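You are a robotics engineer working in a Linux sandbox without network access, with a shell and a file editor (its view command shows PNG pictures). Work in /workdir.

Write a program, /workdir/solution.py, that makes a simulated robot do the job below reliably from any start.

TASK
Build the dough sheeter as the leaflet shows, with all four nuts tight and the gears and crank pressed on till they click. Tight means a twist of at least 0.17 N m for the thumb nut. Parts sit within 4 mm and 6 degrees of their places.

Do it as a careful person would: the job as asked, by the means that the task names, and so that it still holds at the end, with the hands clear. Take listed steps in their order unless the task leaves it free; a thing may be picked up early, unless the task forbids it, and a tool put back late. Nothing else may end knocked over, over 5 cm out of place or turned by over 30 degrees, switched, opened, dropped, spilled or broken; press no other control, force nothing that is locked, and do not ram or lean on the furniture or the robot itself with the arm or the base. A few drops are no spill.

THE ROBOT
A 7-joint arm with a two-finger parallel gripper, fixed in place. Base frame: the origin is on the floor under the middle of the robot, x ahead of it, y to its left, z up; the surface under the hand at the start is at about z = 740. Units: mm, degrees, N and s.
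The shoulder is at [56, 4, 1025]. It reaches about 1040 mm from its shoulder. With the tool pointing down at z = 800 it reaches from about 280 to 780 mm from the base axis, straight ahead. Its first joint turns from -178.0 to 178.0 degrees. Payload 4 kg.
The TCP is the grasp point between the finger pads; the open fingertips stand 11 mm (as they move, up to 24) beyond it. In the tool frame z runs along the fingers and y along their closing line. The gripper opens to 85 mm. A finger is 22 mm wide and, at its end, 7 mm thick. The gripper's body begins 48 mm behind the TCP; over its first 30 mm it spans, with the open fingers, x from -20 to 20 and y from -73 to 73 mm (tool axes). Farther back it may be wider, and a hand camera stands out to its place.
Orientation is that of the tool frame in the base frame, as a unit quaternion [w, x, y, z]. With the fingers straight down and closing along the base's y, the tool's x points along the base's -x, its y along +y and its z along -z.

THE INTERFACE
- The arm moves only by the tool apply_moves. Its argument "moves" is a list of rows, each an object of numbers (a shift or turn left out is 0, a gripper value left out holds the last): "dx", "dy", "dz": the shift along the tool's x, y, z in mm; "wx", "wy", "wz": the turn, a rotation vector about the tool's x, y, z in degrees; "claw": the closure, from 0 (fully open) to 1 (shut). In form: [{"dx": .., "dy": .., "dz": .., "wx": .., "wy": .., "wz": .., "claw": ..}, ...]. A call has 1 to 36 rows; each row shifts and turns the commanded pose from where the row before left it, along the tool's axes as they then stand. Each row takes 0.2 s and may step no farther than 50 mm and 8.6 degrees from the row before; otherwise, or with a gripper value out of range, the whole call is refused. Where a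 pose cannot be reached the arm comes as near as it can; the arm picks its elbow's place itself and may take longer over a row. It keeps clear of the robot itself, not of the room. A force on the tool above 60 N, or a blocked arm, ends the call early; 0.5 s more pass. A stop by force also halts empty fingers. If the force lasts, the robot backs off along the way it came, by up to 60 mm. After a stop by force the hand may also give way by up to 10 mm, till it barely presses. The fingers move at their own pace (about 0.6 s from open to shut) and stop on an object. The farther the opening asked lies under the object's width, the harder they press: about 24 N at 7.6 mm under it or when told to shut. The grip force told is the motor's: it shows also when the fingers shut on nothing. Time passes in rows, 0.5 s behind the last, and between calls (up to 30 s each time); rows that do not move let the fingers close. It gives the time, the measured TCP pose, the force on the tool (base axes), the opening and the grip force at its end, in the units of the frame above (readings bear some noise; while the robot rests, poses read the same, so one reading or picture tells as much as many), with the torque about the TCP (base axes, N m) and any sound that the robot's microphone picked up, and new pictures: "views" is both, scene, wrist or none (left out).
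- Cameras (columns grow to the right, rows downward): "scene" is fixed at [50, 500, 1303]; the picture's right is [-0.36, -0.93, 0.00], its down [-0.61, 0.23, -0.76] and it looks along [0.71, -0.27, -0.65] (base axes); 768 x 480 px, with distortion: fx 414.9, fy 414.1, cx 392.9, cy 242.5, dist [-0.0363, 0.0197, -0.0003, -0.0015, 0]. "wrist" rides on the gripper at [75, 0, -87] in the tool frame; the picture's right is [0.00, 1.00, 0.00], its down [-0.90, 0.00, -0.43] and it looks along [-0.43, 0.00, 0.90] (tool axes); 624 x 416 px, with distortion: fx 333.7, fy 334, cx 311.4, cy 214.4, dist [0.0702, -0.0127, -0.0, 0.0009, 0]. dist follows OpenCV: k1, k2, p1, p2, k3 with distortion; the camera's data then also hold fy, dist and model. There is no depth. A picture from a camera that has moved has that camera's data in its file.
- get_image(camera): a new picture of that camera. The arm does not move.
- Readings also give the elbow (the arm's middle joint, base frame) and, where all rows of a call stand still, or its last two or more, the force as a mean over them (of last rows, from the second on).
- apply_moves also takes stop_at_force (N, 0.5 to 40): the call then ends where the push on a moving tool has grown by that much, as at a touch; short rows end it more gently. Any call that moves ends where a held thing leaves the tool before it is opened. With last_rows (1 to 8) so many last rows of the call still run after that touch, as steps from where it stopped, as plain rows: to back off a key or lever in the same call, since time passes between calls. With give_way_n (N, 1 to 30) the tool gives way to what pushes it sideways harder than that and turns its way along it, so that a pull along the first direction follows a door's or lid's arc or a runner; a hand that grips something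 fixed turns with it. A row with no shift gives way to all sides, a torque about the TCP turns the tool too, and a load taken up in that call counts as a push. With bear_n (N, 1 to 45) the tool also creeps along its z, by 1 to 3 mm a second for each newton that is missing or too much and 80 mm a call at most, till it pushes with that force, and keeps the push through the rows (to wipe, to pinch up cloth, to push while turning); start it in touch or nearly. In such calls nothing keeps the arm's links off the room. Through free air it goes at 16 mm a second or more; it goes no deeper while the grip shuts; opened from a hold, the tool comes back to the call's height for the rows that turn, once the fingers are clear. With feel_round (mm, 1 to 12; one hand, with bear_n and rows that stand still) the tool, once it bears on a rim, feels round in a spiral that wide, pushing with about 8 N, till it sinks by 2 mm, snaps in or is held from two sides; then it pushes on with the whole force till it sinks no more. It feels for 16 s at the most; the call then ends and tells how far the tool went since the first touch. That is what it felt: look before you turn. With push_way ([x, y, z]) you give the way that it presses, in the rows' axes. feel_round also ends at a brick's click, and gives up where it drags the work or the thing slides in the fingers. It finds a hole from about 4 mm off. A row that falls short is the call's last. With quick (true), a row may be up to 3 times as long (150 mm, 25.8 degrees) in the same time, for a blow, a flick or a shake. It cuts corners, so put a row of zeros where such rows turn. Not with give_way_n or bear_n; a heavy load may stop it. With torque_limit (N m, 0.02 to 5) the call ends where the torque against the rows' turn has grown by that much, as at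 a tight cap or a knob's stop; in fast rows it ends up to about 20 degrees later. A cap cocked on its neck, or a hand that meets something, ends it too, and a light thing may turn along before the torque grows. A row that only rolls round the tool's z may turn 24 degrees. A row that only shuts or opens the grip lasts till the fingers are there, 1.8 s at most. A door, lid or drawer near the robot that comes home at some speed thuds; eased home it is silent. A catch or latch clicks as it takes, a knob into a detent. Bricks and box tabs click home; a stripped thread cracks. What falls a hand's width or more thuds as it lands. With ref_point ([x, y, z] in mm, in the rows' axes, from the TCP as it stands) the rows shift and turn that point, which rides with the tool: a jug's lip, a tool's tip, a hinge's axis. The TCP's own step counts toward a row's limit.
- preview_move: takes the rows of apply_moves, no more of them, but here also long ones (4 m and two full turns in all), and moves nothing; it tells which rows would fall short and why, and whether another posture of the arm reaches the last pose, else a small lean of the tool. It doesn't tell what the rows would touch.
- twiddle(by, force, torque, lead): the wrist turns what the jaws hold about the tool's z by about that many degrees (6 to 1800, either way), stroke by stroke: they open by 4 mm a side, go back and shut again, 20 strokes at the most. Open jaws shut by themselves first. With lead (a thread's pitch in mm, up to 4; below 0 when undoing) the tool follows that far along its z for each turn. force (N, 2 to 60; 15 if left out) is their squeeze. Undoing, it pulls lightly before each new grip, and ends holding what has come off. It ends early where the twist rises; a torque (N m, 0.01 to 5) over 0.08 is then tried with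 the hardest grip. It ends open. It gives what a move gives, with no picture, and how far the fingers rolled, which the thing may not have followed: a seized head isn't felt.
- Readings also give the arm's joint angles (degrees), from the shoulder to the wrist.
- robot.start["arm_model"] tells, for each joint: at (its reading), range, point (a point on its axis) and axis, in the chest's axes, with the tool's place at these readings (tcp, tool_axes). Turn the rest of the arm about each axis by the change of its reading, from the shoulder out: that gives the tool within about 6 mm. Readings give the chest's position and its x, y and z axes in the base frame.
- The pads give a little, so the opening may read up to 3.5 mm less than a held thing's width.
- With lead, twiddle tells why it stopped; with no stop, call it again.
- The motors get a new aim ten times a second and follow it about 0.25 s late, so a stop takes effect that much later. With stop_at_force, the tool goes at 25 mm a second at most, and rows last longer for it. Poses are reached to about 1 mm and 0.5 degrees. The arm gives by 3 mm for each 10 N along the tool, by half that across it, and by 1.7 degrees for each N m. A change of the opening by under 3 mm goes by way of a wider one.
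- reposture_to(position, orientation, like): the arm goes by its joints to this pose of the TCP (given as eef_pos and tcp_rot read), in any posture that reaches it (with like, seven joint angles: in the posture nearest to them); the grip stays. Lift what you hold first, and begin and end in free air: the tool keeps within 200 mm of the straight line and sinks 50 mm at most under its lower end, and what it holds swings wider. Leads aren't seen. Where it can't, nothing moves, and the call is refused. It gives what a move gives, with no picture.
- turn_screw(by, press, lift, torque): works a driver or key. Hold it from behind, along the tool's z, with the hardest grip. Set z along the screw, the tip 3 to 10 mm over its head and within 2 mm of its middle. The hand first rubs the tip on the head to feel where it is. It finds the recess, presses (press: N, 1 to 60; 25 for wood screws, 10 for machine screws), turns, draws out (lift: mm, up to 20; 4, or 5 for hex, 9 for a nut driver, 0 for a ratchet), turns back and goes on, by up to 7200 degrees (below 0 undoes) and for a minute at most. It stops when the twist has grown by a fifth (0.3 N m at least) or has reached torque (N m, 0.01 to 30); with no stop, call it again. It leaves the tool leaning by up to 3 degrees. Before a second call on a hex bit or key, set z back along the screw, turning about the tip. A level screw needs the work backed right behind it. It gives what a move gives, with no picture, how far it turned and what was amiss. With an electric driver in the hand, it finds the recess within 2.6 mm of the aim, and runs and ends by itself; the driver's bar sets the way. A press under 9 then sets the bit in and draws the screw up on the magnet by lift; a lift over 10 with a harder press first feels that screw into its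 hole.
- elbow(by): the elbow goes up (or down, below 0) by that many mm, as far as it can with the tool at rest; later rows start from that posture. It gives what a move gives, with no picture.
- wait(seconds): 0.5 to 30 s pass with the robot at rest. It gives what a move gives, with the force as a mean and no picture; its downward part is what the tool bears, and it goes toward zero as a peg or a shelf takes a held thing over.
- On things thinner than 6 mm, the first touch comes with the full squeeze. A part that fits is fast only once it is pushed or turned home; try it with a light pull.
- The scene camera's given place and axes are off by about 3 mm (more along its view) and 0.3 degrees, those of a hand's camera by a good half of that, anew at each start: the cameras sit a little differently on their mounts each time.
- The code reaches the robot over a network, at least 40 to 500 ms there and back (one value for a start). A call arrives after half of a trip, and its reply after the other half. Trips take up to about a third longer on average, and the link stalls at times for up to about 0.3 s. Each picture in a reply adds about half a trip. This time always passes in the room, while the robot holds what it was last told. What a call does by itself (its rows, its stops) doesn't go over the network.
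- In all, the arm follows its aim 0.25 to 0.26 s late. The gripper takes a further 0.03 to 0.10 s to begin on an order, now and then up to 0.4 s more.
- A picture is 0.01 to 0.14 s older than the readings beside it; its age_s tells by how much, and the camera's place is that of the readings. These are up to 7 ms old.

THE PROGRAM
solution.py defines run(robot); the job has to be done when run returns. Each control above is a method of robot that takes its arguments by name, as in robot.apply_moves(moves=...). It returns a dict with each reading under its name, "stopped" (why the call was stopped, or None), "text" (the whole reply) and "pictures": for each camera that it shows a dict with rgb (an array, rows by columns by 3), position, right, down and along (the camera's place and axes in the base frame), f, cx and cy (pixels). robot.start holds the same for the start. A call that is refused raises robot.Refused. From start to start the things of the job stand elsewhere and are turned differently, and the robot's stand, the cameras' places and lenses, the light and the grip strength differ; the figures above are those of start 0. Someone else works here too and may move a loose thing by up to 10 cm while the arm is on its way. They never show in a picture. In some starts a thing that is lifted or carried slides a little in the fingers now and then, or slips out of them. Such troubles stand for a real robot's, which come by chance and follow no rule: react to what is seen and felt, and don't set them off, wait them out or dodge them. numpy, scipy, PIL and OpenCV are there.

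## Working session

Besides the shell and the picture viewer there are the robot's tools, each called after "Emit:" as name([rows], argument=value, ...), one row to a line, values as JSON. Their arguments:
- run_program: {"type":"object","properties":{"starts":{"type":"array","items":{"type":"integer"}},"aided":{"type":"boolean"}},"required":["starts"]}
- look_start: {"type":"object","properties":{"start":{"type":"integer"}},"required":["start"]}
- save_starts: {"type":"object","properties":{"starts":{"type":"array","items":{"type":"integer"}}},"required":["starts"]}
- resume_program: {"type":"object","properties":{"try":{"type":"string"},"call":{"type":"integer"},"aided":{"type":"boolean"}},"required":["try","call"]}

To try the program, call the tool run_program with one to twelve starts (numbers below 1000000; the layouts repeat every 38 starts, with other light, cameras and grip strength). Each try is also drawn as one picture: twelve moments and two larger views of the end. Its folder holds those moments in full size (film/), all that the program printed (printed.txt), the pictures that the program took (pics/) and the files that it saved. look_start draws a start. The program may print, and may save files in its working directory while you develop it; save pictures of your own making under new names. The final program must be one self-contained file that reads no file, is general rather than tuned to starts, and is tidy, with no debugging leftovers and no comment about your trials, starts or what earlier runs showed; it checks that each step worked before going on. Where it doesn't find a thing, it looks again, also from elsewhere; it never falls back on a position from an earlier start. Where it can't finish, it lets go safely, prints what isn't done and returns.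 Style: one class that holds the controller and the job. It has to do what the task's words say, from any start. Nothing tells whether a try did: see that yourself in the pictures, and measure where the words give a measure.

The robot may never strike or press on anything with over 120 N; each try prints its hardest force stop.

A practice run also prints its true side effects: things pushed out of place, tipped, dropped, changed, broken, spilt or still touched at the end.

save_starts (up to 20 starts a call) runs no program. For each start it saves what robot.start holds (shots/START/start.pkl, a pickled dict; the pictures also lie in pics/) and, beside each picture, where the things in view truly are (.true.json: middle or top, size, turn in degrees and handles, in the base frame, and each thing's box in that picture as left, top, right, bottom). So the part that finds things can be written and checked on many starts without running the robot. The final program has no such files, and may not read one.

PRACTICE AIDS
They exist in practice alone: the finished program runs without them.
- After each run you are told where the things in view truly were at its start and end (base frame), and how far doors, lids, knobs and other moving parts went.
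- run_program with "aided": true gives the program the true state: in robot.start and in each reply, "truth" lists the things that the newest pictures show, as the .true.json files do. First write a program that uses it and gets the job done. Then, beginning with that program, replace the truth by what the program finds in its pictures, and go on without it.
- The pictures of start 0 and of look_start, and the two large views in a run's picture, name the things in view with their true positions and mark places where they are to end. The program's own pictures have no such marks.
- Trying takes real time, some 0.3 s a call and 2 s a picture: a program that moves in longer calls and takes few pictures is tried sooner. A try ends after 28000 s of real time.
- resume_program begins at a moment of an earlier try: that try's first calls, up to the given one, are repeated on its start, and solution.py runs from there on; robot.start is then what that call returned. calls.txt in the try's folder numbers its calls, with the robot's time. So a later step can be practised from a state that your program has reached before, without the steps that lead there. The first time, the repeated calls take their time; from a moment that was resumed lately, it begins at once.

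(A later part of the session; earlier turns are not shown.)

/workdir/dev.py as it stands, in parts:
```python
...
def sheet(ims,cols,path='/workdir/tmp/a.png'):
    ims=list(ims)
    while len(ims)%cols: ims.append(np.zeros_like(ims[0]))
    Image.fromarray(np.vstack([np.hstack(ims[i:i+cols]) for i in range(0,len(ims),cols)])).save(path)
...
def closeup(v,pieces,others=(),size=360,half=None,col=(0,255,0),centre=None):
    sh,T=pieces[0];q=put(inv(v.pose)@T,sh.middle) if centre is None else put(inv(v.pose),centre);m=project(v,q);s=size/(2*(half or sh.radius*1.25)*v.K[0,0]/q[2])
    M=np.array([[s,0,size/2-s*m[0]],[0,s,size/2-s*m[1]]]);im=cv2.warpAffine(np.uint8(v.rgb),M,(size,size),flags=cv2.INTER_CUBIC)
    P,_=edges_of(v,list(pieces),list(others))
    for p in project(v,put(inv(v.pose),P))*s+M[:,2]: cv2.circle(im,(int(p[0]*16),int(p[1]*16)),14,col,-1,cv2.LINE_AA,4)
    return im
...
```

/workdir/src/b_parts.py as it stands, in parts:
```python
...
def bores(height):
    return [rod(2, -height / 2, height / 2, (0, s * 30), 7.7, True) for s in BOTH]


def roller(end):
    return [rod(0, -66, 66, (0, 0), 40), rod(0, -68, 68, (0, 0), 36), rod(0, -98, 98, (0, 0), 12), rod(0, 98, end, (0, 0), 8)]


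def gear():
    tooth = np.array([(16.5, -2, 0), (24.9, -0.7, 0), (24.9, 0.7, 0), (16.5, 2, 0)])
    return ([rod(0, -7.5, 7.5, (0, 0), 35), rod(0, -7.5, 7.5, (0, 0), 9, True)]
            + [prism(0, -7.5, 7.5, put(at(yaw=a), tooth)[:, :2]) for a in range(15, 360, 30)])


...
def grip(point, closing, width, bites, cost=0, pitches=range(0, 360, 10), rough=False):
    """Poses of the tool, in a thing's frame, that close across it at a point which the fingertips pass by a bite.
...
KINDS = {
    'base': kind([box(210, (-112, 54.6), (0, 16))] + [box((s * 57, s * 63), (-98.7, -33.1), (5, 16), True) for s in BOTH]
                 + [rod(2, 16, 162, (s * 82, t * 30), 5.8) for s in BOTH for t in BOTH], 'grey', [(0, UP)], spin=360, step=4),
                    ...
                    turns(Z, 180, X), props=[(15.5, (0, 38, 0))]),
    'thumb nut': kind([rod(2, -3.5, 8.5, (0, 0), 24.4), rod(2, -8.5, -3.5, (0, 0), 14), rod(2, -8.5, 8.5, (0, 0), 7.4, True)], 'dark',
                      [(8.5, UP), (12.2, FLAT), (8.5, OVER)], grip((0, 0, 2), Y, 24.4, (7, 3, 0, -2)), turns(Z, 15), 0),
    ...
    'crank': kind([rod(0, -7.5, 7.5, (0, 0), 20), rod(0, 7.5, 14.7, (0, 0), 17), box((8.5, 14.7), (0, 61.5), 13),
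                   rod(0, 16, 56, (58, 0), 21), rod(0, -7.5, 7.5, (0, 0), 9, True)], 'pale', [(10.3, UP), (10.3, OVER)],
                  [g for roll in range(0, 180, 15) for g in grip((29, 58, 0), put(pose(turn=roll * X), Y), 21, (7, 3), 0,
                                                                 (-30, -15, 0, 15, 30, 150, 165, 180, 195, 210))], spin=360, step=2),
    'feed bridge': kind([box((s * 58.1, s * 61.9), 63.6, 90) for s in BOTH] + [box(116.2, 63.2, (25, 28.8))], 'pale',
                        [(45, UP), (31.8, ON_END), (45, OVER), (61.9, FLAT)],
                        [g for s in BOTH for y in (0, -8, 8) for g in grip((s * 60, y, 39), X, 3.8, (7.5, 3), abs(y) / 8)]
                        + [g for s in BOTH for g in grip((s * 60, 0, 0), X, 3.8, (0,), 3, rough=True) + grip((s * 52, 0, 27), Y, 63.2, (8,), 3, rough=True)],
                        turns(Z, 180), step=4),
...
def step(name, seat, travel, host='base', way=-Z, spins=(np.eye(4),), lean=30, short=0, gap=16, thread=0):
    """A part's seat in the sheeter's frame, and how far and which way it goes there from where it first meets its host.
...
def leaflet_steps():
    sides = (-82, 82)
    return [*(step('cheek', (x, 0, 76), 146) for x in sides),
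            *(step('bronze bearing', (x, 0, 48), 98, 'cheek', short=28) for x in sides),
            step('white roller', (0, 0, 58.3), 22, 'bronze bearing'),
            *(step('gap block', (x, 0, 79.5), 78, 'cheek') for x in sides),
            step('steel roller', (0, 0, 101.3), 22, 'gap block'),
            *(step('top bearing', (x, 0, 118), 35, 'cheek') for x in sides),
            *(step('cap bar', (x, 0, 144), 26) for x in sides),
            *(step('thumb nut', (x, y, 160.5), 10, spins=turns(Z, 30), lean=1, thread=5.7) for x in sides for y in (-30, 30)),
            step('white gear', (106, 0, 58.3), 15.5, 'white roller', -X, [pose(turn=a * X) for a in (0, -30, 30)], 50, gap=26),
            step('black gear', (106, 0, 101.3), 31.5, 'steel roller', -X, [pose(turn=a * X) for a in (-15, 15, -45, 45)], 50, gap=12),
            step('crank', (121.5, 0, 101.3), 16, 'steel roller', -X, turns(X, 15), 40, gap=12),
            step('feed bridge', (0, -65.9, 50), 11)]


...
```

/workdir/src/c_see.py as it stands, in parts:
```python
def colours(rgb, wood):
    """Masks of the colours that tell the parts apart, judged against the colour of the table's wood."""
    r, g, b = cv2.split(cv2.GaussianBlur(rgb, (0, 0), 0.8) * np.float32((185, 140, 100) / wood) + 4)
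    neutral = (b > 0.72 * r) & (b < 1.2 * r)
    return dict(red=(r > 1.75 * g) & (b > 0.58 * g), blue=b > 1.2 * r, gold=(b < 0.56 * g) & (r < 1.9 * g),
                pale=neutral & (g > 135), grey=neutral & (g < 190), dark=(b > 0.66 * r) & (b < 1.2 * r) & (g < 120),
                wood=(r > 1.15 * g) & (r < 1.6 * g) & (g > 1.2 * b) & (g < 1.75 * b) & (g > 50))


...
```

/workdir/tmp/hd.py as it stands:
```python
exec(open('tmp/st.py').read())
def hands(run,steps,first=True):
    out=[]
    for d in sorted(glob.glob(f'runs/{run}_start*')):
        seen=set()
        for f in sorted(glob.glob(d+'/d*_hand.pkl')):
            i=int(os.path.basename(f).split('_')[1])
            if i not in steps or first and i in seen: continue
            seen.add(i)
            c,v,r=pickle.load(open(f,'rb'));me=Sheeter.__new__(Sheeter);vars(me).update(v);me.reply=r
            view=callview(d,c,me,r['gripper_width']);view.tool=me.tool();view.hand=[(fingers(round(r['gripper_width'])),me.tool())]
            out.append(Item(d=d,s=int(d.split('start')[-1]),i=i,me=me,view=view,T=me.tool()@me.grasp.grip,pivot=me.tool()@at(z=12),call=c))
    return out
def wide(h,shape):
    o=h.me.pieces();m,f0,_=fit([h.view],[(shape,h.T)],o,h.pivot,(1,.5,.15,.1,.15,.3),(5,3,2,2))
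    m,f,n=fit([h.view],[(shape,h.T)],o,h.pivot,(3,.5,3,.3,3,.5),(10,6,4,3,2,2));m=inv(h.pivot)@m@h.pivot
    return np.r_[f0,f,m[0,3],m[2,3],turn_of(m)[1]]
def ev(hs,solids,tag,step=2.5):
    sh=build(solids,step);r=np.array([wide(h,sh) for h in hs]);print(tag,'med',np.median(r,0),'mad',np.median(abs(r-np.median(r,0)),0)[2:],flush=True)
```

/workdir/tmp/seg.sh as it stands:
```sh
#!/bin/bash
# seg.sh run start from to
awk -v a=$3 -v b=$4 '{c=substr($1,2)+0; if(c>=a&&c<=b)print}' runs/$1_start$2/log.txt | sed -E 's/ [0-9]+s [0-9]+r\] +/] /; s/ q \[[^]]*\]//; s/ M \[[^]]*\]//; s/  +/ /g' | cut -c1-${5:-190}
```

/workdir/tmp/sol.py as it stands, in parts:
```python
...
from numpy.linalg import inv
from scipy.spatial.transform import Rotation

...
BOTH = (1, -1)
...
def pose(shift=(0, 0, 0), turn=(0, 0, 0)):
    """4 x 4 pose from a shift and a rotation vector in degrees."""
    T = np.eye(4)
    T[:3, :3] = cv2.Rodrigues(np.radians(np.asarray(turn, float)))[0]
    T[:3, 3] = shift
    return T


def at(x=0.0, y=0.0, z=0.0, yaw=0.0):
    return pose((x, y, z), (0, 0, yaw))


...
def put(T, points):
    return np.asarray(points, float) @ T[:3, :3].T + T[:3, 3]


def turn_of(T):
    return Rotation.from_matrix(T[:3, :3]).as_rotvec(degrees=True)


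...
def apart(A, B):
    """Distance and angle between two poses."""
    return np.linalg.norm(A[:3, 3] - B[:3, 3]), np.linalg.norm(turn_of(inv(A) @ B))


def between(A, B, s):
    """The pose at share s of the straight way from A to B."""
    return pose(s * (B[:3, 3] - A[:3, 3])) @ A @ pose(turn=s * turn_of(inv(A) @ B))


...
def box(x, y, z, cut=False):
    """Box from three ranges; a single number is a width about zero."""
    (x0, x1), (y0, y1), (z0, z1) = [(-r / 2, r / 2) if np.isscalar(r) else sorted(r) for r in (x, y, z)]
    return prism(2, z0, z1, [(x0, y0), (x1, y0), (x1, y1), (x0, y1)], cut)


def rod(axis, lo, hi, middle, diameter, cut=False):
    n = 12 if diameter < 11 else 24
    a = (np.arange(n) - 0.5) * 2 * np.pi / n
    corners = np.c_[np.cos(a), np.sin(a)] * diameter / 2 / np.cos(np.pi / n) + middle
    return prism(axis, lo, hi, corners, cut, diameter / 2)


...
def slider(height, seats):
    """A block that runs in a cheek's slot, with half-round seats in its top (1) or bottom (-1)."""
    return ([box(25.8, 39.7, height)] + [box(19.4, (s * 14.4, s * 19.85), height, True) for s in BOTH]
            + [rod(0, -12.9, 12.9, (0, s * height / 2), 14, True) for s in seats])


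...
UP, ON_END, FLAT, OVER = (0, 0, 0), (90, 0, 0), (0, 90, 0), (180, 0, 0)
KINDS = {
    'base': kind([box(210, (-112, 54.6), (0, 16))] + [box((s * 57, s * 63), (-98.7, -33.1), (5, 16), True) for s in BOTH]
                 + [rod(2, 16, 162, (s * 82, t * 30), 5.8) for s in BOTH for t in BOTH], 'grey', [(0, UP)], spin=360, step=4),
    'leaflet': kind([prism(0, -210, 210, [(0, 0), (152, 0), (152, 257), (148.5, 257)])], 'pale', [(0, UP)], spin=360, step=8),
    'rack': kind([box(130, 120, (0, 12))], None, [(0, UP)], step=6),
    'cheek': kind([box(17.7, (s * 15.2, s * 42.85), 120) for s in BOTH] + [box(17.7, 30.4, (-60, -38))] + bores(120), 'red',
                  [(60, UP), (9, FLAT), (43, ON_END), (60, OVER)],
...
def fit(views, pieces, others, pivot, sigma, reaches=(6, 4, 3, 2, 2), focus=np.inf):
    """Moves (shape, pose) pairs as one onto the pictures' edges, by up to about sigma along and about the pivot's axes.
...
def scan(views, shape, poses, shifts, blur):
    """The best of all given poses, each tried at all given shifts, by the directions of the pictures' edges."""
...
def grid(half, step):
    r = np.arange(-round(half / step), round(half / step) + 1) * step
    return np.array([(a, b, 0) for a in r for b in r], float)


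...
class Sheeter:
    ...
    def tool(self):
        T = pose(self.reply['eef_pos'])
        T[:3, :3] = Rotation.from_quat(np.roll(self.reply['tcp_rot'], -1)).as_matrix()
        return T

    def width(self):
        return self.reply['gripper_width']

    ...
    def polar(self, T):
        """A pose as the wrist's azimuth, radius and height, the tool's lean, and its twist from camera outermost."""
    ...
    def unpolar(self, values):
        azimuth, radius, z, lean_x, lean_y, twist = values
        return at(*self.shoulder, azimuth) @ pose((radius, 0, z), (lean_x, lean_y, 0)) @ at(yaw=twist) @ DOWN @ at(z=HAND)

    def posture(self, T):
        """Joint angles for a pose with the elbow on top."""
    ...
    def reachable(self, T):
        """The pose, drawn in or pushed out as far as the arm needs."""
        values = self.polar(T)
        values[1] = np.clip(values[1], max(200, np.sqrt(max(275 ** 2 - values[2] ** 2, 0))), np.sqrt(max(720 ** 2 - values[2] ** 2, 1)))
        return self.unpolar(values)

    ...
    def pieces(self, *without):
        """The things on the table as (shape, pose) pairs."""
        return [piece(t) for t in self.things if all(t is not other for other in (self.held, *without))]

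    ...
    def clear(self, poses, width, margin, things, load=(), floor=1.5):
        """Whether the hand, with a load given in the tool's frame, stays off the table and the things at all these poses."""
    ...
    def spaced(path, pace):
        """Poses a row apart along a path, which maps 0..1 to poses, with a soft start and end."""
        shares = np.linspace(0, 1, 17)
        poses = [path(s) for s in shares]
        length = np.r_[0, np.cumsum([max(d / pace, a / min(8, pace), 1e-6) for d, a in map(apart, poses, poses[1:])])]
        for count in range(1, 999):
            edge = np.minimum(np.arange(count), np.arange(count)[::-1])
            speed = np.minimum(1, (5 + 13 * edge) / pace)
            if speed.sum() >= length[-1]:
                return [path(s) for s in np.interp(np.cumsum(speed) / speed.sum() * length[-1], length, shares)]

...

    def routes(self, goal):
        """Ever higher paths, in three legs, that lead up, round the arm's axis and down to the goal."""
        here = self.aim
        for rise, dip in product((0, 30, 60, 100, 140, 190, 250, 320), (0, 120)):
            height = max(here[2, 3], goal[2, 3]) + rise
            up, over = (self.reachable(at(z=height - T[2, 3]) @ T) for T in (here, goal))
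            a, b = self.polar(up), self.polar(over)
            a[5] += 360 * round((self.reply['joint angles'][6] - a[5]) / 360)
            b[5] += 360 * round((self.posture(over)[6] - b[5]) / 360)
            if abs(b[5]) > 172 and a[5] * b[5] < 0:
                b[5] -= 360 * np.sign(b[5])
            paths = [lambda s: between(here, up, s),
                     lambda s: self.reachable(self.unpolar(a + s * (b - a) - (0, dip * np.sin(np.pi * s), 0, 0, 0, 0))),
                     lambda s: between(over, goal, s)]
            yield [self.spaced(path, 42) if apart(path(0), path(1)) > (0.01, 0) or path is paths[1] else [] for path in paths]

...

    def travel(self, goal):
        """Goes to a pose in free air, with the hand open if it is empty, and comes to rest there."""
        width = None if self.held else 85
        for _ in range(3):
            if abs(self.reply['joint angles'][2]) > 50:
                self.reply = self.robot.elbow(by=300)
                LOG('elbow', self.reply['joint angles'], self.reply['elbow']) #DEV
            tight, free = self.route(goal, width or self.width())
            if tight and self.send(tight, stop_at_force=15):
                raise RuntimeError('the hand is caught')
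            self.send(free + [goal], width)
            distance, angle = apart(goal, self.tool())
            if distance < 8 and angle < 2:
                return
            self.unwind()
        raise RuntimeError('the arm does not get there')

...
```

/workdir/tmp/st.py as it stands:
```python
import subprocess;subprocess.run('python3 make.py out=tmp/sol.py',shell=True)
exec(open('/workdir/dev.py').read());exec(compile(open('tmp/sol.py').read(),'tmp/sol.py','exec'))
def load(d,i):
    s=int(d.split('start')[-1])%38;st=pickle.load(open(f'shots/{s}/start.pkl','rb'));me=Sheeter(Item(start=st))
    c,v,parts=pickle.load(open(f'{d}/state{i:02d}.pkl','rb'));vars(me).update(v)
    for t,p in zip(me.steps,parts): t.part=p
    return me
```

```bash
cd /workdir; export OMP_NUM_THREADS=1; cp -r src src_v2; python3 - <<'E'
import re
def sub(f,a,b,n=1):
    s=open(f).read();assert s.count(a)>=1,(f,a);assert n!=1 or s.count(a)==1,(f,a,s.count(a));open(f,'w').write(s.replace(a,b))
f='src/b_parts.py'
sub(f,"tooth = np.array([(16.5, -2, 0), (24.9, -0.7, 0), (24.9, 0.7, 0), (16.5, 2, 0)])","tooth = np.array([(16.5, -1.8, 0), (24.8, -0.6, 0), (24.8, 0.6, 0), (16.5, 1.8, 0)])")
sub(f,"rod(0, -7.5, 7.5, (0, 0), 35), rod(0, -7.5, 7.5, (0, 0), 9, True)]","rod(0, -7.5, 7.5, (0, 0), 34.9), rod(0, -7.5, 7.5, (0, 0), 9.5, True)]")
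sub(f,"(-98.7, -33.1), (5, 16), True)","(-98.7, -33.1), (8, 16), True)")
sub(f,"rod(2, -3.5, 8.5, (0, 0), 24.4), rod(2, -8.5, -3.5, (0, 0), 14), rod(2, -8.5, 8.5, (0, 0), 7.4, True)]","rod(2, -3, 8, (0, 0), 24), rod(2, -8.5, -3, (0, 0), 14), rod(2, -8.5, 8, (0, 0), 7.4, True)]")
sub(f,"rod(0, 16, 56, (58, 0), 21), rod(0, -7.5, 7.5, (0, 0), 9, True)], 'pale'","rod(0, 18, 56.3, (58, 0), 22), rod(0, 15.5, 58.8, (58, 0), 16), rod(0, -7.5, 7.5, (0, 0), 9, True)],\n                  'pale'")
sub(f,"put(pose(turn=roll * X), Y), 21, (7, 3)","put(pose(turn=roll * X), Y), 22, (7, 3)")
sub(f,"[box(116.2, 63.2, (25, 28.8))], 'pale',","[box(116.2, 63.6, (23, 26))], 'steel',")
sub(f,"grip((s * 52, 0, 27), Y, 63.2","grip((s * 52, 0, 25), Y, 63.6")
sub(f,"step('feed bridge', (0, -65.9, 50), 11)","step('feed bridge', (0, -65.9, 53), 8)")
f='src/c_see.py'
sub(f,"pale=neutral & (g > 135), grey=neutral & (g < 190), dark","pale=neutral & (g > 135), steel=neutral & (g > 75), grey=neutral & (g < 190),\n                dark")
E
cat > tmp/h3.py <<'E'
exec(open('tmp/hd.py').read())
w=sys.argv[1]
def sl(t,l,g,web,dh,seat):
    return lambda height,seats:([box(t, l, height-dh)] + [box(g, (s * web, s * l/2), height-dh, True) for s in BOTH] + [rod(0, -t/2, t/2, (0, s * height / 2), seat, True) for s in seats])
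if w=='a':
  for steps,hh,seats in (((2,3),20,[1]),((5,6),43,BOTH),((8,9),34,[-1])):
    hs=hands('017',steps)
    for p in ((25.8,39.7,19.4,14.4,0,14),(25.6,39.5,19.6,14.3,.3,14),(25.8,39.7,19.4,14.4,.6,14),(25.5,39.4,19.6,14.3,.6,14),(25.6,39.5,19.4,14.4,.6,13.4)):
        ev(hs,sl(*p)(hh,seats),(hh,p),2)
else:
    hs=hands('017',(0,1))
    for t,o,H in ((17.7,42.85,120),(17.5,42.7,120),(17.7,42.85,119.4),(17.5,42.7,119.5)):
        ev(hs,[box(t, (s * 15.2, s * o), H) for s in BOTH] + [box(t, 30.4, (-H/2, -38))] + bores(H),(t,o,H),3)
    hs=hands('017',(10,11))
    for t,l,H in ((17.7,85.7,16),(17.6,85.6,15.6),(17.4,85.5,16)):
        ev(hs,[box(t,l,H)] + bores(H),(t,l,H))
    hs=hands('017',(16,17));ev(hs,gear(),'gear')
    hs=hands('017',(4,));ev(hs,roller(114),'w',4)
    hs=hands('017',(7,));ev(hs,roller(130),'s',4)
E
python3 tmp/h3.py a > tmp/o1 2>&1 & sleep 3; python3 tmp/h3.py b > tmp/o2 2>&1; wait; cat tmp/o1 tmp/o2
```

```text
(20, (25.8, 39.7, 19.4, 14.4, 0, 14)) med [ 0.64  0.69 -1.09  1.3  -0.96] mad [0.23 0.36 0.17]
(20, (25.6, 39.5, 19.6, 14.3, 0.3, 14)) med [ 0.64  0.67 -0.5   0.44 -1.08] mad [0.26 0.37 0.15]
(20, (25.8, 39.7, 19.4, 14.4, 0.6, 14)) med [ 0.64  0.66 -0.73  0.51 -0.74] mad [0.26 0.41 0.11]
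(20, (25.5, 39.4, 19.6, 14.3, 0.6, 14)) med [ 0.64  0.67 -0.24 -0.02 -0.85] mad [0.23 0.31 0.14]
(20, (25.6, 39.5, 19.4, 14.4, 0.6, 13.4)) med [ 0.65  0.67 -0.5   0.22 -0.66] mad [0.25 0.34 0.15]
(43, (25.8, 39.7, 19.4, 14.4, 0, 14)) med [ 0.64  0.66 -0.71  0.81  0.02] mad [0.44 0.32 0.39]
(43, (25.6, 39.5, 19.6, 14.3, 0.3, 14)) med [ 0.64  0.67 -0.53  0.34  0.62] mad [0.45 0.34 0.28]
(43, (25.8, 39.7, 19.4, 14.4, 0.6, 14)) med [ 0.63  0.67 -0.84  0.58  0.85] mad [0.52 0.38 0.26]
(43, (25.5, 39.4, 19.6, 14.3, 0.6, 14)) med [ 0.62  0.66 -0.24  0.    0.68] mad [0.47 0.34 0.32]
(43, (25.6, 39.5, 19.4, 14.4, 0.6, 13.4)) med [ 0.63  0.67 -0.61  0.22  0.84] mad [0.47 0.27 0.24]
(34, (25.8, 39.7, 19.4, 14.4, 0, 14)) med [ 0.65  0.71 -0.62  0.47  0.66] mad [0.44 0.47 0.38]
(34, (25.6, 39.5, 19.6, 14.3, 0.3, 14)) med [ 0.66  0.71 -0.3  -0.01  0.72] mad [0.3  0.28 0.31]
(34, (25.8, 39.7, 19.4, 14.4, 0.6, 14)) med [ 0.65  0.72 -0.53  0.    1.  ] mad [0.4  0.32 0.28]
(34, (25.5, 39.4, 19.6, 14.3, 0.6, 14)) med [ 0.64  0.71 -0.13 -0.45  0.88] mad [0.17 0.44 0.3 ]
(34, (25.6, 39.5, 19.4, 14.4, 0.6, 13.4)) med [ 0.65  0.71 -0.36 -0.18  0.95] mad [0.3  0.33 0.3 ]
(17.7, 42.85, 120) med [ 0.59  0.63 -0.23  0.8   0.13] mad [0.38 0.35 0.12]
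(17.5, 42.7, 120) med [0.64 0.65 0.05 0.48 0.09] mad [0.35 0.31 0.11]
(17.7, 42.85, 119.4) med [ 0.61  0.63 -0.25  0.51  0.27] mad [0.28 0.39 0.11]
(17.5, 42.7, 119.5) med [0.64 0.65 0.07 0.27 0.18] mad [0.3  0.29 0.12]
(17.7, 85.7, 16) med [ 0.65  0.66 -0.21  0.33  0.38] mad [0.21 0.33 0.57]
(17.6, 85.6, 15.6) med [ 0.65  0.66 -0.   -0.05  0.37] mad [0.2  0.24 0.55]
(17.4, 85.5, 16) med [ 0.65  0.69 -0.02  0.    0.25] mad [0.23 0.61 0.78]
gear med [ 0.43  0.47 -0.94  0.08 -0.33] mad [0.54 0.5  0.71]
w med [ 0.65  0.68 -0.31 -0.55 -0.09] mad [0.28 0.11 0.08]
s med [ 0.58  0.62  0.1  -0.77 -0.04] mad [0.33 0.12 0.03]
```

```bash
cd /workdir; export OMP_NUM_THREADS=1; cat > tmp/ed.py <<'E'
def sub(f,a,b):
    f='src/'+f+'.py';s=open(f).read();assert s.count(a)==1,(f,a,s.count(a));open(f,'w').write(s.replace(a,b))
def cut(f,a,z,b):
    "replace from a up to (not including) z"
    f='src/'+f+'.py';s=open(f).read();assert s.count(a)==1,(f,a,s.count(a));i=s.index(a);j=s.index(z,i+1) if z else len(s);open(f,'w').write(s[:i]+b+s[j:])
E
python3 - <<'E'
exec(open('tmp/ed.py').read())
sub('b_parts',"([box(25.8, 39.7, height)] + [box(19.4, (s * 14.4, s * 19.85), height, True) for s in BOTH]\n            + [rod(0, -12.9, 12.9,","([box(25.6, 39.5, height - 0.4)] + [box(19.5, (s * 14.35, s * 19.75), height - 0.4, True) for s in BOTH]\n            + [rod(0, -12.8, 12.8,")
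sub('b_parts',"[box(17.7, (s * 15.2, s * 42.85), 120) for s in BOTH] + [box(17.7, 30.4, (-60, -38))]","[box(17.5, (s * 15.2, s * 42.7), 120) for s in BOTH] + [box(17.5, 30.4, (-60, -38))]")
sub('b_parts',"for s in BOTH for t in BOTH], 'grey', [(0, UP)], spin=360, step=4),","for s in BOTH for t in BOTH], 'grey', [(0, UP)],\n                 [g for s in BOTH for t in BOTH for way in (X, Y) for g in grip((s * 82, t * 30, 112), way, 5.8, (10,))], spin=360, step=4),")
cut('d_arm',"    def routes(self, goal):","    def travel(self, goal):",'''    def arc(self, goal, dip):
        """The way round the arm's axis to a goal, as a map from a share of the way and a height to a pose."""
        a, b = self.polar(self.aim), self.polar(goal)
        a[5] += 360 * round((self.reply['joint angles'][6] - a[5]) / 360)
        b[5] += 360 * round((self.posture(self.reachable(at(z=40) @ goal))[6] - b[5]) / 360)
        if abs(b[5]) > 172 and a[5] * b[5] < 0:
            b[5] -= 360 * np.sign(b[5])

        def along(share, height):
            T = self.unpolar(a + share * (b - a) - (0, dip * np.sin(np.pi * share), 0, 0, 0, 0))
            return self.reachable(at(z=height - T[2, 3]) @ T)
        return along

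    def skyline(self, along, ends, width):
        """Shares of a way, and heights there that keep the hand off the things; a part is carried no higher than it has to be."""
        things, load = self.pieces(), self.load()
        distance, angle = apart(along(0, ends[0]), along(1, ends[0]))
        shares, heights = np.linspace(0, 1, int(distance / 22 + angle / 12) + 3), []
        floor = 130 if distance > 80 and not load else 18
        for share in shares:
            levels = (min(ends) if load else max(ends)) + np.arange(0, 400, 12)
            heights.append(next((z for z in levels if self.clear([along(share, z)], width, 17, things, load, floor)), levels[-1]))
        heights = maximum_filter1d(heights, 3)
        heights[[0, -1]] = np.maximum(heights[[0, -1]], ends)
        return shares, (heights - 1.5 * distance * abs(shares - shares[:, None])).max(1)

    def routes(self, goal, width):
        """Ever higher paths, in three legs, that lead up, round the arm's axis and down to the goal."""
        here, pace = self.aim, 26 if self.held else 42
        for dip in (0, 120):
            along = self.arc(goal, dip)
            shares, heights = self.skyline(along, (here[2, 3], goal[2, 3]), width)
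            for rise in (0, 30, 70, 130):
                def across(share):
                    return along(share, np.interp(share, shares, heights) + rise)
                legs = (lambda s: between(here, across(0), s), across, lambda s: between(across(1), goal, s))
                yield [self.spaced(leg, pace) if leg is across or apart(leg(0), leg(1))[0] > 0.01 else [] for leg in legs]

    def route(self, goal, width):
        """The lowest path to the goal that keeps off the things, as a first leg that has to be felt out and the rest."""
        things, load, tight = self.pieces(), self.load(), None
        for up, across, down in self.routes(goal, width):
            if self.clear(across, width, 11, things, load, 12) and self.clear(down, width, 1, things, load):
                if self.clear(up[1:], self.width(), 1, things, load):
                    return [], up + across + down
                tight = tight or (up, across + down)
        if not tight:
            raise RuntimeError('there is no free way')
        return tight

''')
sub('d_arm',"shares = np.linspace(0, 1, 17)","shares = np.linspace(0, 1, 41)")
sub('0_head',"from scipy.spatial","from scipy.ndimage import maximum_filter1d\nfrom scipy.spatial")
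E
cat > tmp/h4.py <<'E'
exec(open('tmp/hd.py').read())
hs=hands('017',range(int(sys.argv[1]),20,2))
for h in hs:
    shape=KINDS[h.me.held.name].shape;o=h.me.pieces();T=h.T;pivot=h.pivot;tool=h.me.tool()
    m,f0,n0=fit([h.view],[(shape,T)],o,pivot,(1,.5,.15,.1,.15,.3),(5,3,2,2));near=m@T;rs=[]
    pitched = [pivot @ pose(turn=pitch * Y) @ inv(pivot) @ T for pitch in range(-24, 25, 3)]
    for guess in (T, scan([h.view], shape, pitched, grid(12, 1.5)[:, (0, 2, 1)] @ tool[:3, :3].T, 3)[0]):
        m,f,n=fit([h.view],[(shape,guess)],o,pivot,(3,.5,3,.3,3,.5),(10,6,4,3,2,2));m=inv(pivot)@m@guess@inv(T)@pivot
        rs.append((f,n,m[0,3],m[2,3],turn_of(m)[1]))
    if max(r[0] for r in rs)>f0+.09: print(h.s,h.i,f'{f0:.2f} {n0:.0f}',*['| %.2f %.0f  %.1f %.1f %.0f'%r for r in rs],flush=True)
E
python3 tmp/h4.py 0 > tmp/o1 2>&1 & sleep 4; python3 tmp/h4.py 1 > tmp/o2 2>&1; wait; cat tmp/o1 tmp/o2
```

```text
11 10 0.34 108 | 0.65 108  -0.6 3.5 -1 | 0.62 109  -0.7 3.9 -1
26 0 0.28 184 | 0.49 191  -1.2 4.9 1 | 0.69 200  -1.1 11.0 0
26 6 0.46 150 | 0.62 143  -0.1 2.6 1 | 0.62 142  -0.1 2.7 1
29 10 0.54 106 | 0.66 104  -0.5 0.6 -0 | 0.66 104  -0.5 0.6 -0
37 0 0.40 187 | 0.44 196  0.4 -0.7 1 | 0.64 201  -0.2 5.4 -0
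37 16 0.27 152 | 0.52 150  -1.2 -2.0 -6 | 0.51 149  -1.2 -2.0 -6
11 7 0.51 83 | 0.61 81  0.7 -1.2 0 | 0.61 81  0.7 -1.2 0
11 17 0.12 145 | 0.21 155  1.1 -4.3 -9 | 0.44 157  -1.1 -5.8 1
15 19 0.60 164 | 0.68 169  -1.8 1.0 -0 | 0.69 169  -1.8 1.1 -0
16 19 0.58 147 | 0.69 171  -1.7 0.8 -0 | 0.69 171  -1.8 0.9 -1
26 1 0.38 185 | 0.64 198  -0.6 4.3 -0 | 0.65 198  -0.7 4.4 -0
26 7 0.47 85 | 0.64 84  -0.8 -0.8 -0 | 0.64 84  -0.9 -0.8 -0
26 13 0.49 36 | 0.55 36  1.0 -1.7 -1 | 0.58 37  1.5 -2.5 -2
26 17 0.10 157 | 0.24 149  -0.8 -4.4 -5 | 0.40 154  -0.8 -6.2 -2
29 1 0.39 192 | 0.42 199  0.1 -0.6 1 | 0.62 202  0.4 4.6 0
29 17 0.29 165 | 0.41 164  -0.7 -2.1 -4 | 0.42 159  -0.3 -2.7 -3
29 19 0.39 181 | 0.60 204  -2.9 1.9 1 | 0.68 135  8.5 -12.7 -21
31 11 0.56 107 | 0.67 106  -0.6 0.2 1 | 0.67 106  -0.7 0.4 1
31 19 0.61 127 | 0.67 147  -1.6 -0.6 1 | 0.75 105  7.3 -10.6 -20
36 5 0.45 150 | 0.75 151  -1.1 5.1 1 | 0.75 151  -1.2 5.2 1
37 1 0.51 200 | 0.65 201  0.1 2.5 0 | 0.65 201  0.1 2.6 0
37 11 0.38 107 | 0.60 108  -1.8 5.5 -1 | 0.61 108  -2.0 5.8 -1
```

```bash
cd /workdir; export OMP_NUM_THREADS=1; tmp/seg.sh 017 11 576 585 170 | grep -v "wide"; tmp/seg.sh 017 26 571 579 170 | grep -v wide; cat > tmp/h5.py <<'E'
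exec(open('tmp/hd.py').read())
ims=[]
for h in hands('017',(16,17)):
    if (h.s,h.i) in ((11,17),(26,17),(29,17),(37,16)):
        shape=KINDS[h.me.held.name].shape;o=h.me.pieces();T=h.T;pivot=h.pivot;tool=h.me.tool()
        ims.append(closeup(h.view,[(shape,T)],o,size=440,half=34,centre=put(tool,(0,0,15))))
        pitched = [pivot @ pose(turn=pitch * Y) @ inv(pivot) @ T for pitch in range(-24, 25, 3)]
        g=scan([h.view], shape, pitched, grid(12, 1.5)[:, (0, 2, 1)] @ tool[:3, :3].T, 3)[0]
        m,f,n=fit([h.view],[(shape,g)],o,pivot,(3,.5,3,.3,3,.5),(10,6,4,3,2,2))
        ims.append(closeup(h.view,[(shape,m@g)],o,size=440,half=34,centre=put(tool,(0,0,15))));print(h.s,h.me.grasp.grip[:3,3],h.me.grasp.pose[:3,:3].round(2).tolist(),h.me.reply['gripper_width'])
sheet(ims,4)
E
python3 tmp/h5.py
```

```text
[576] base [-0.27 -0.62] -0.29 found 0.56 of 811
[576] check white gear -0.5 found 0.64 0.64 of 164
[576] STEP 17 black gear
[578] mv 43 w85 [ 393.3 -119.4 867.8] e [ 0.2 -0.5 0.2] 0.4 F [0.4, 0.1, 0.2] w 85.5 
[579] again black gear [-0.52 0.66] -0.02 found 0.54 0.54 of 166
[579] grasp black gear [-13.56 346.81 54.05 -9.93 -1.15 -83.41] opening 64.6 [4.72 0. 9.75]
[580] mv 5 w65 [ 391.9 -127.9 818.8] e [ 0.3 -0.9 1. ] 0.4 F [0.0, -0.1, -0.2] w 64.4 
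[581] mv 9 stop=10 [ 390.3 -134.3 774.7] e [-0.3 0.4 0.7] 0.4 F [0.4, -0.3, -0.3] w 64.4 
[582] mv 1 w0 [ 390.7 -134.4 774.7] e [0.1 0.3 0.7] 0.4 F [0.6, 0.4, 1.0] w 48.2 
[583] mv 4 [ 390.7 -134.6 819.8] e [0.1 0.1 0.8] 0.4 F [0.4, -0.7, -0.4] w 48.2 
[584] mv 28 [351.6 61.8 851.7] e [-0.1 -0.2 -0.3] 0.3 F [0.5, 0.3, -0.5] w 47.1 
[585] in hand [0.27 0.22 0.01] [ 0. -0. -0.03] found 0.12
[585] TROUBLE slid
[585] TROUBLE the black gear has slid too far in the fingers
[571] mv 24 w85 [ 418.9 -231.9 867.8] e [ 2.2 -1.3 0.2] 0.4 F [-0.6, 0.4, -0.7] w 85.2 
[572] again black gear [-0.02 -0.01] -0.53 found 0.56 0.56 of 176
[572] grasp black gear [-34.82 458.82 54.05 3.86 9.23 -22.68] opening 64.6 [1.72 0. 9.75]
[573] mv 5 w65 [ 412. -222.7 818.2] e [ 0.1 0.6 -0.2] 0.6 F [-0.2, 0.2, -0.5] w 64.1 
[574] mv 1 [ 412. -222.9 818.5] e [0.1 0.4 0.1] 0.2 F [-0.2, 0.6, 0.6] w 64.1 
[575] mv 9 stop=10 [ 407.2 -216.2 773.6] e [-0.5 0.5 -0.4] 0.1 F [-0.5, 0.4, -0.3] w 64.1 
[576] mv 1 w0 [ 407.4 -216.6 774.5] e [-0.3 0.1 0.5] 0.2 F [0.3, 0.9, 0.3] w 47.1 
[577] mv 4 [ 407.2 -216.5 819. ] e [-0.5 0.2 -0. ] 0.2 F [0.8, 0.8, 0.1] w 47.1 
[578] mv 26 [712.5 67.6 852.1] e [-0.1 -0. 0.2] 0.3 F [-0.4, -0.5, -0.5] w 47.1 
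[579] in hand [-0.19 0.23 -0.01] [ 0.01 -0. 0. ] found 0.09
[579] TROUBLE slid
[579] TROUBLE the black gear has slid too far in the fingers
11 [ 3.12  0.   11.11] [[-0.98, 0.0, -0.17], [0.0, 1.0, 0.0], [0.17, 0.0, -0.98]] 47.1
26 [ 0.33 -0.   10.3 ] [[0.98, 0.0, -0.17], [0.0, -1.0, 0.0], [-0.17, -0.0, -0.98]] 47.1
29 [-2.59 -0.   12.34] [[0.98, 0.0, -0.17], [0.0, -1.0, 0.0], [-0.17, -0.0, -0.98]] 47.3
37 [ 0.16 -0.   17.93] [[0.98, 0.0, -0.17], [0.0, -1.0, 0.0], [-0.17, -0.0, -0.98]] 46.9
```

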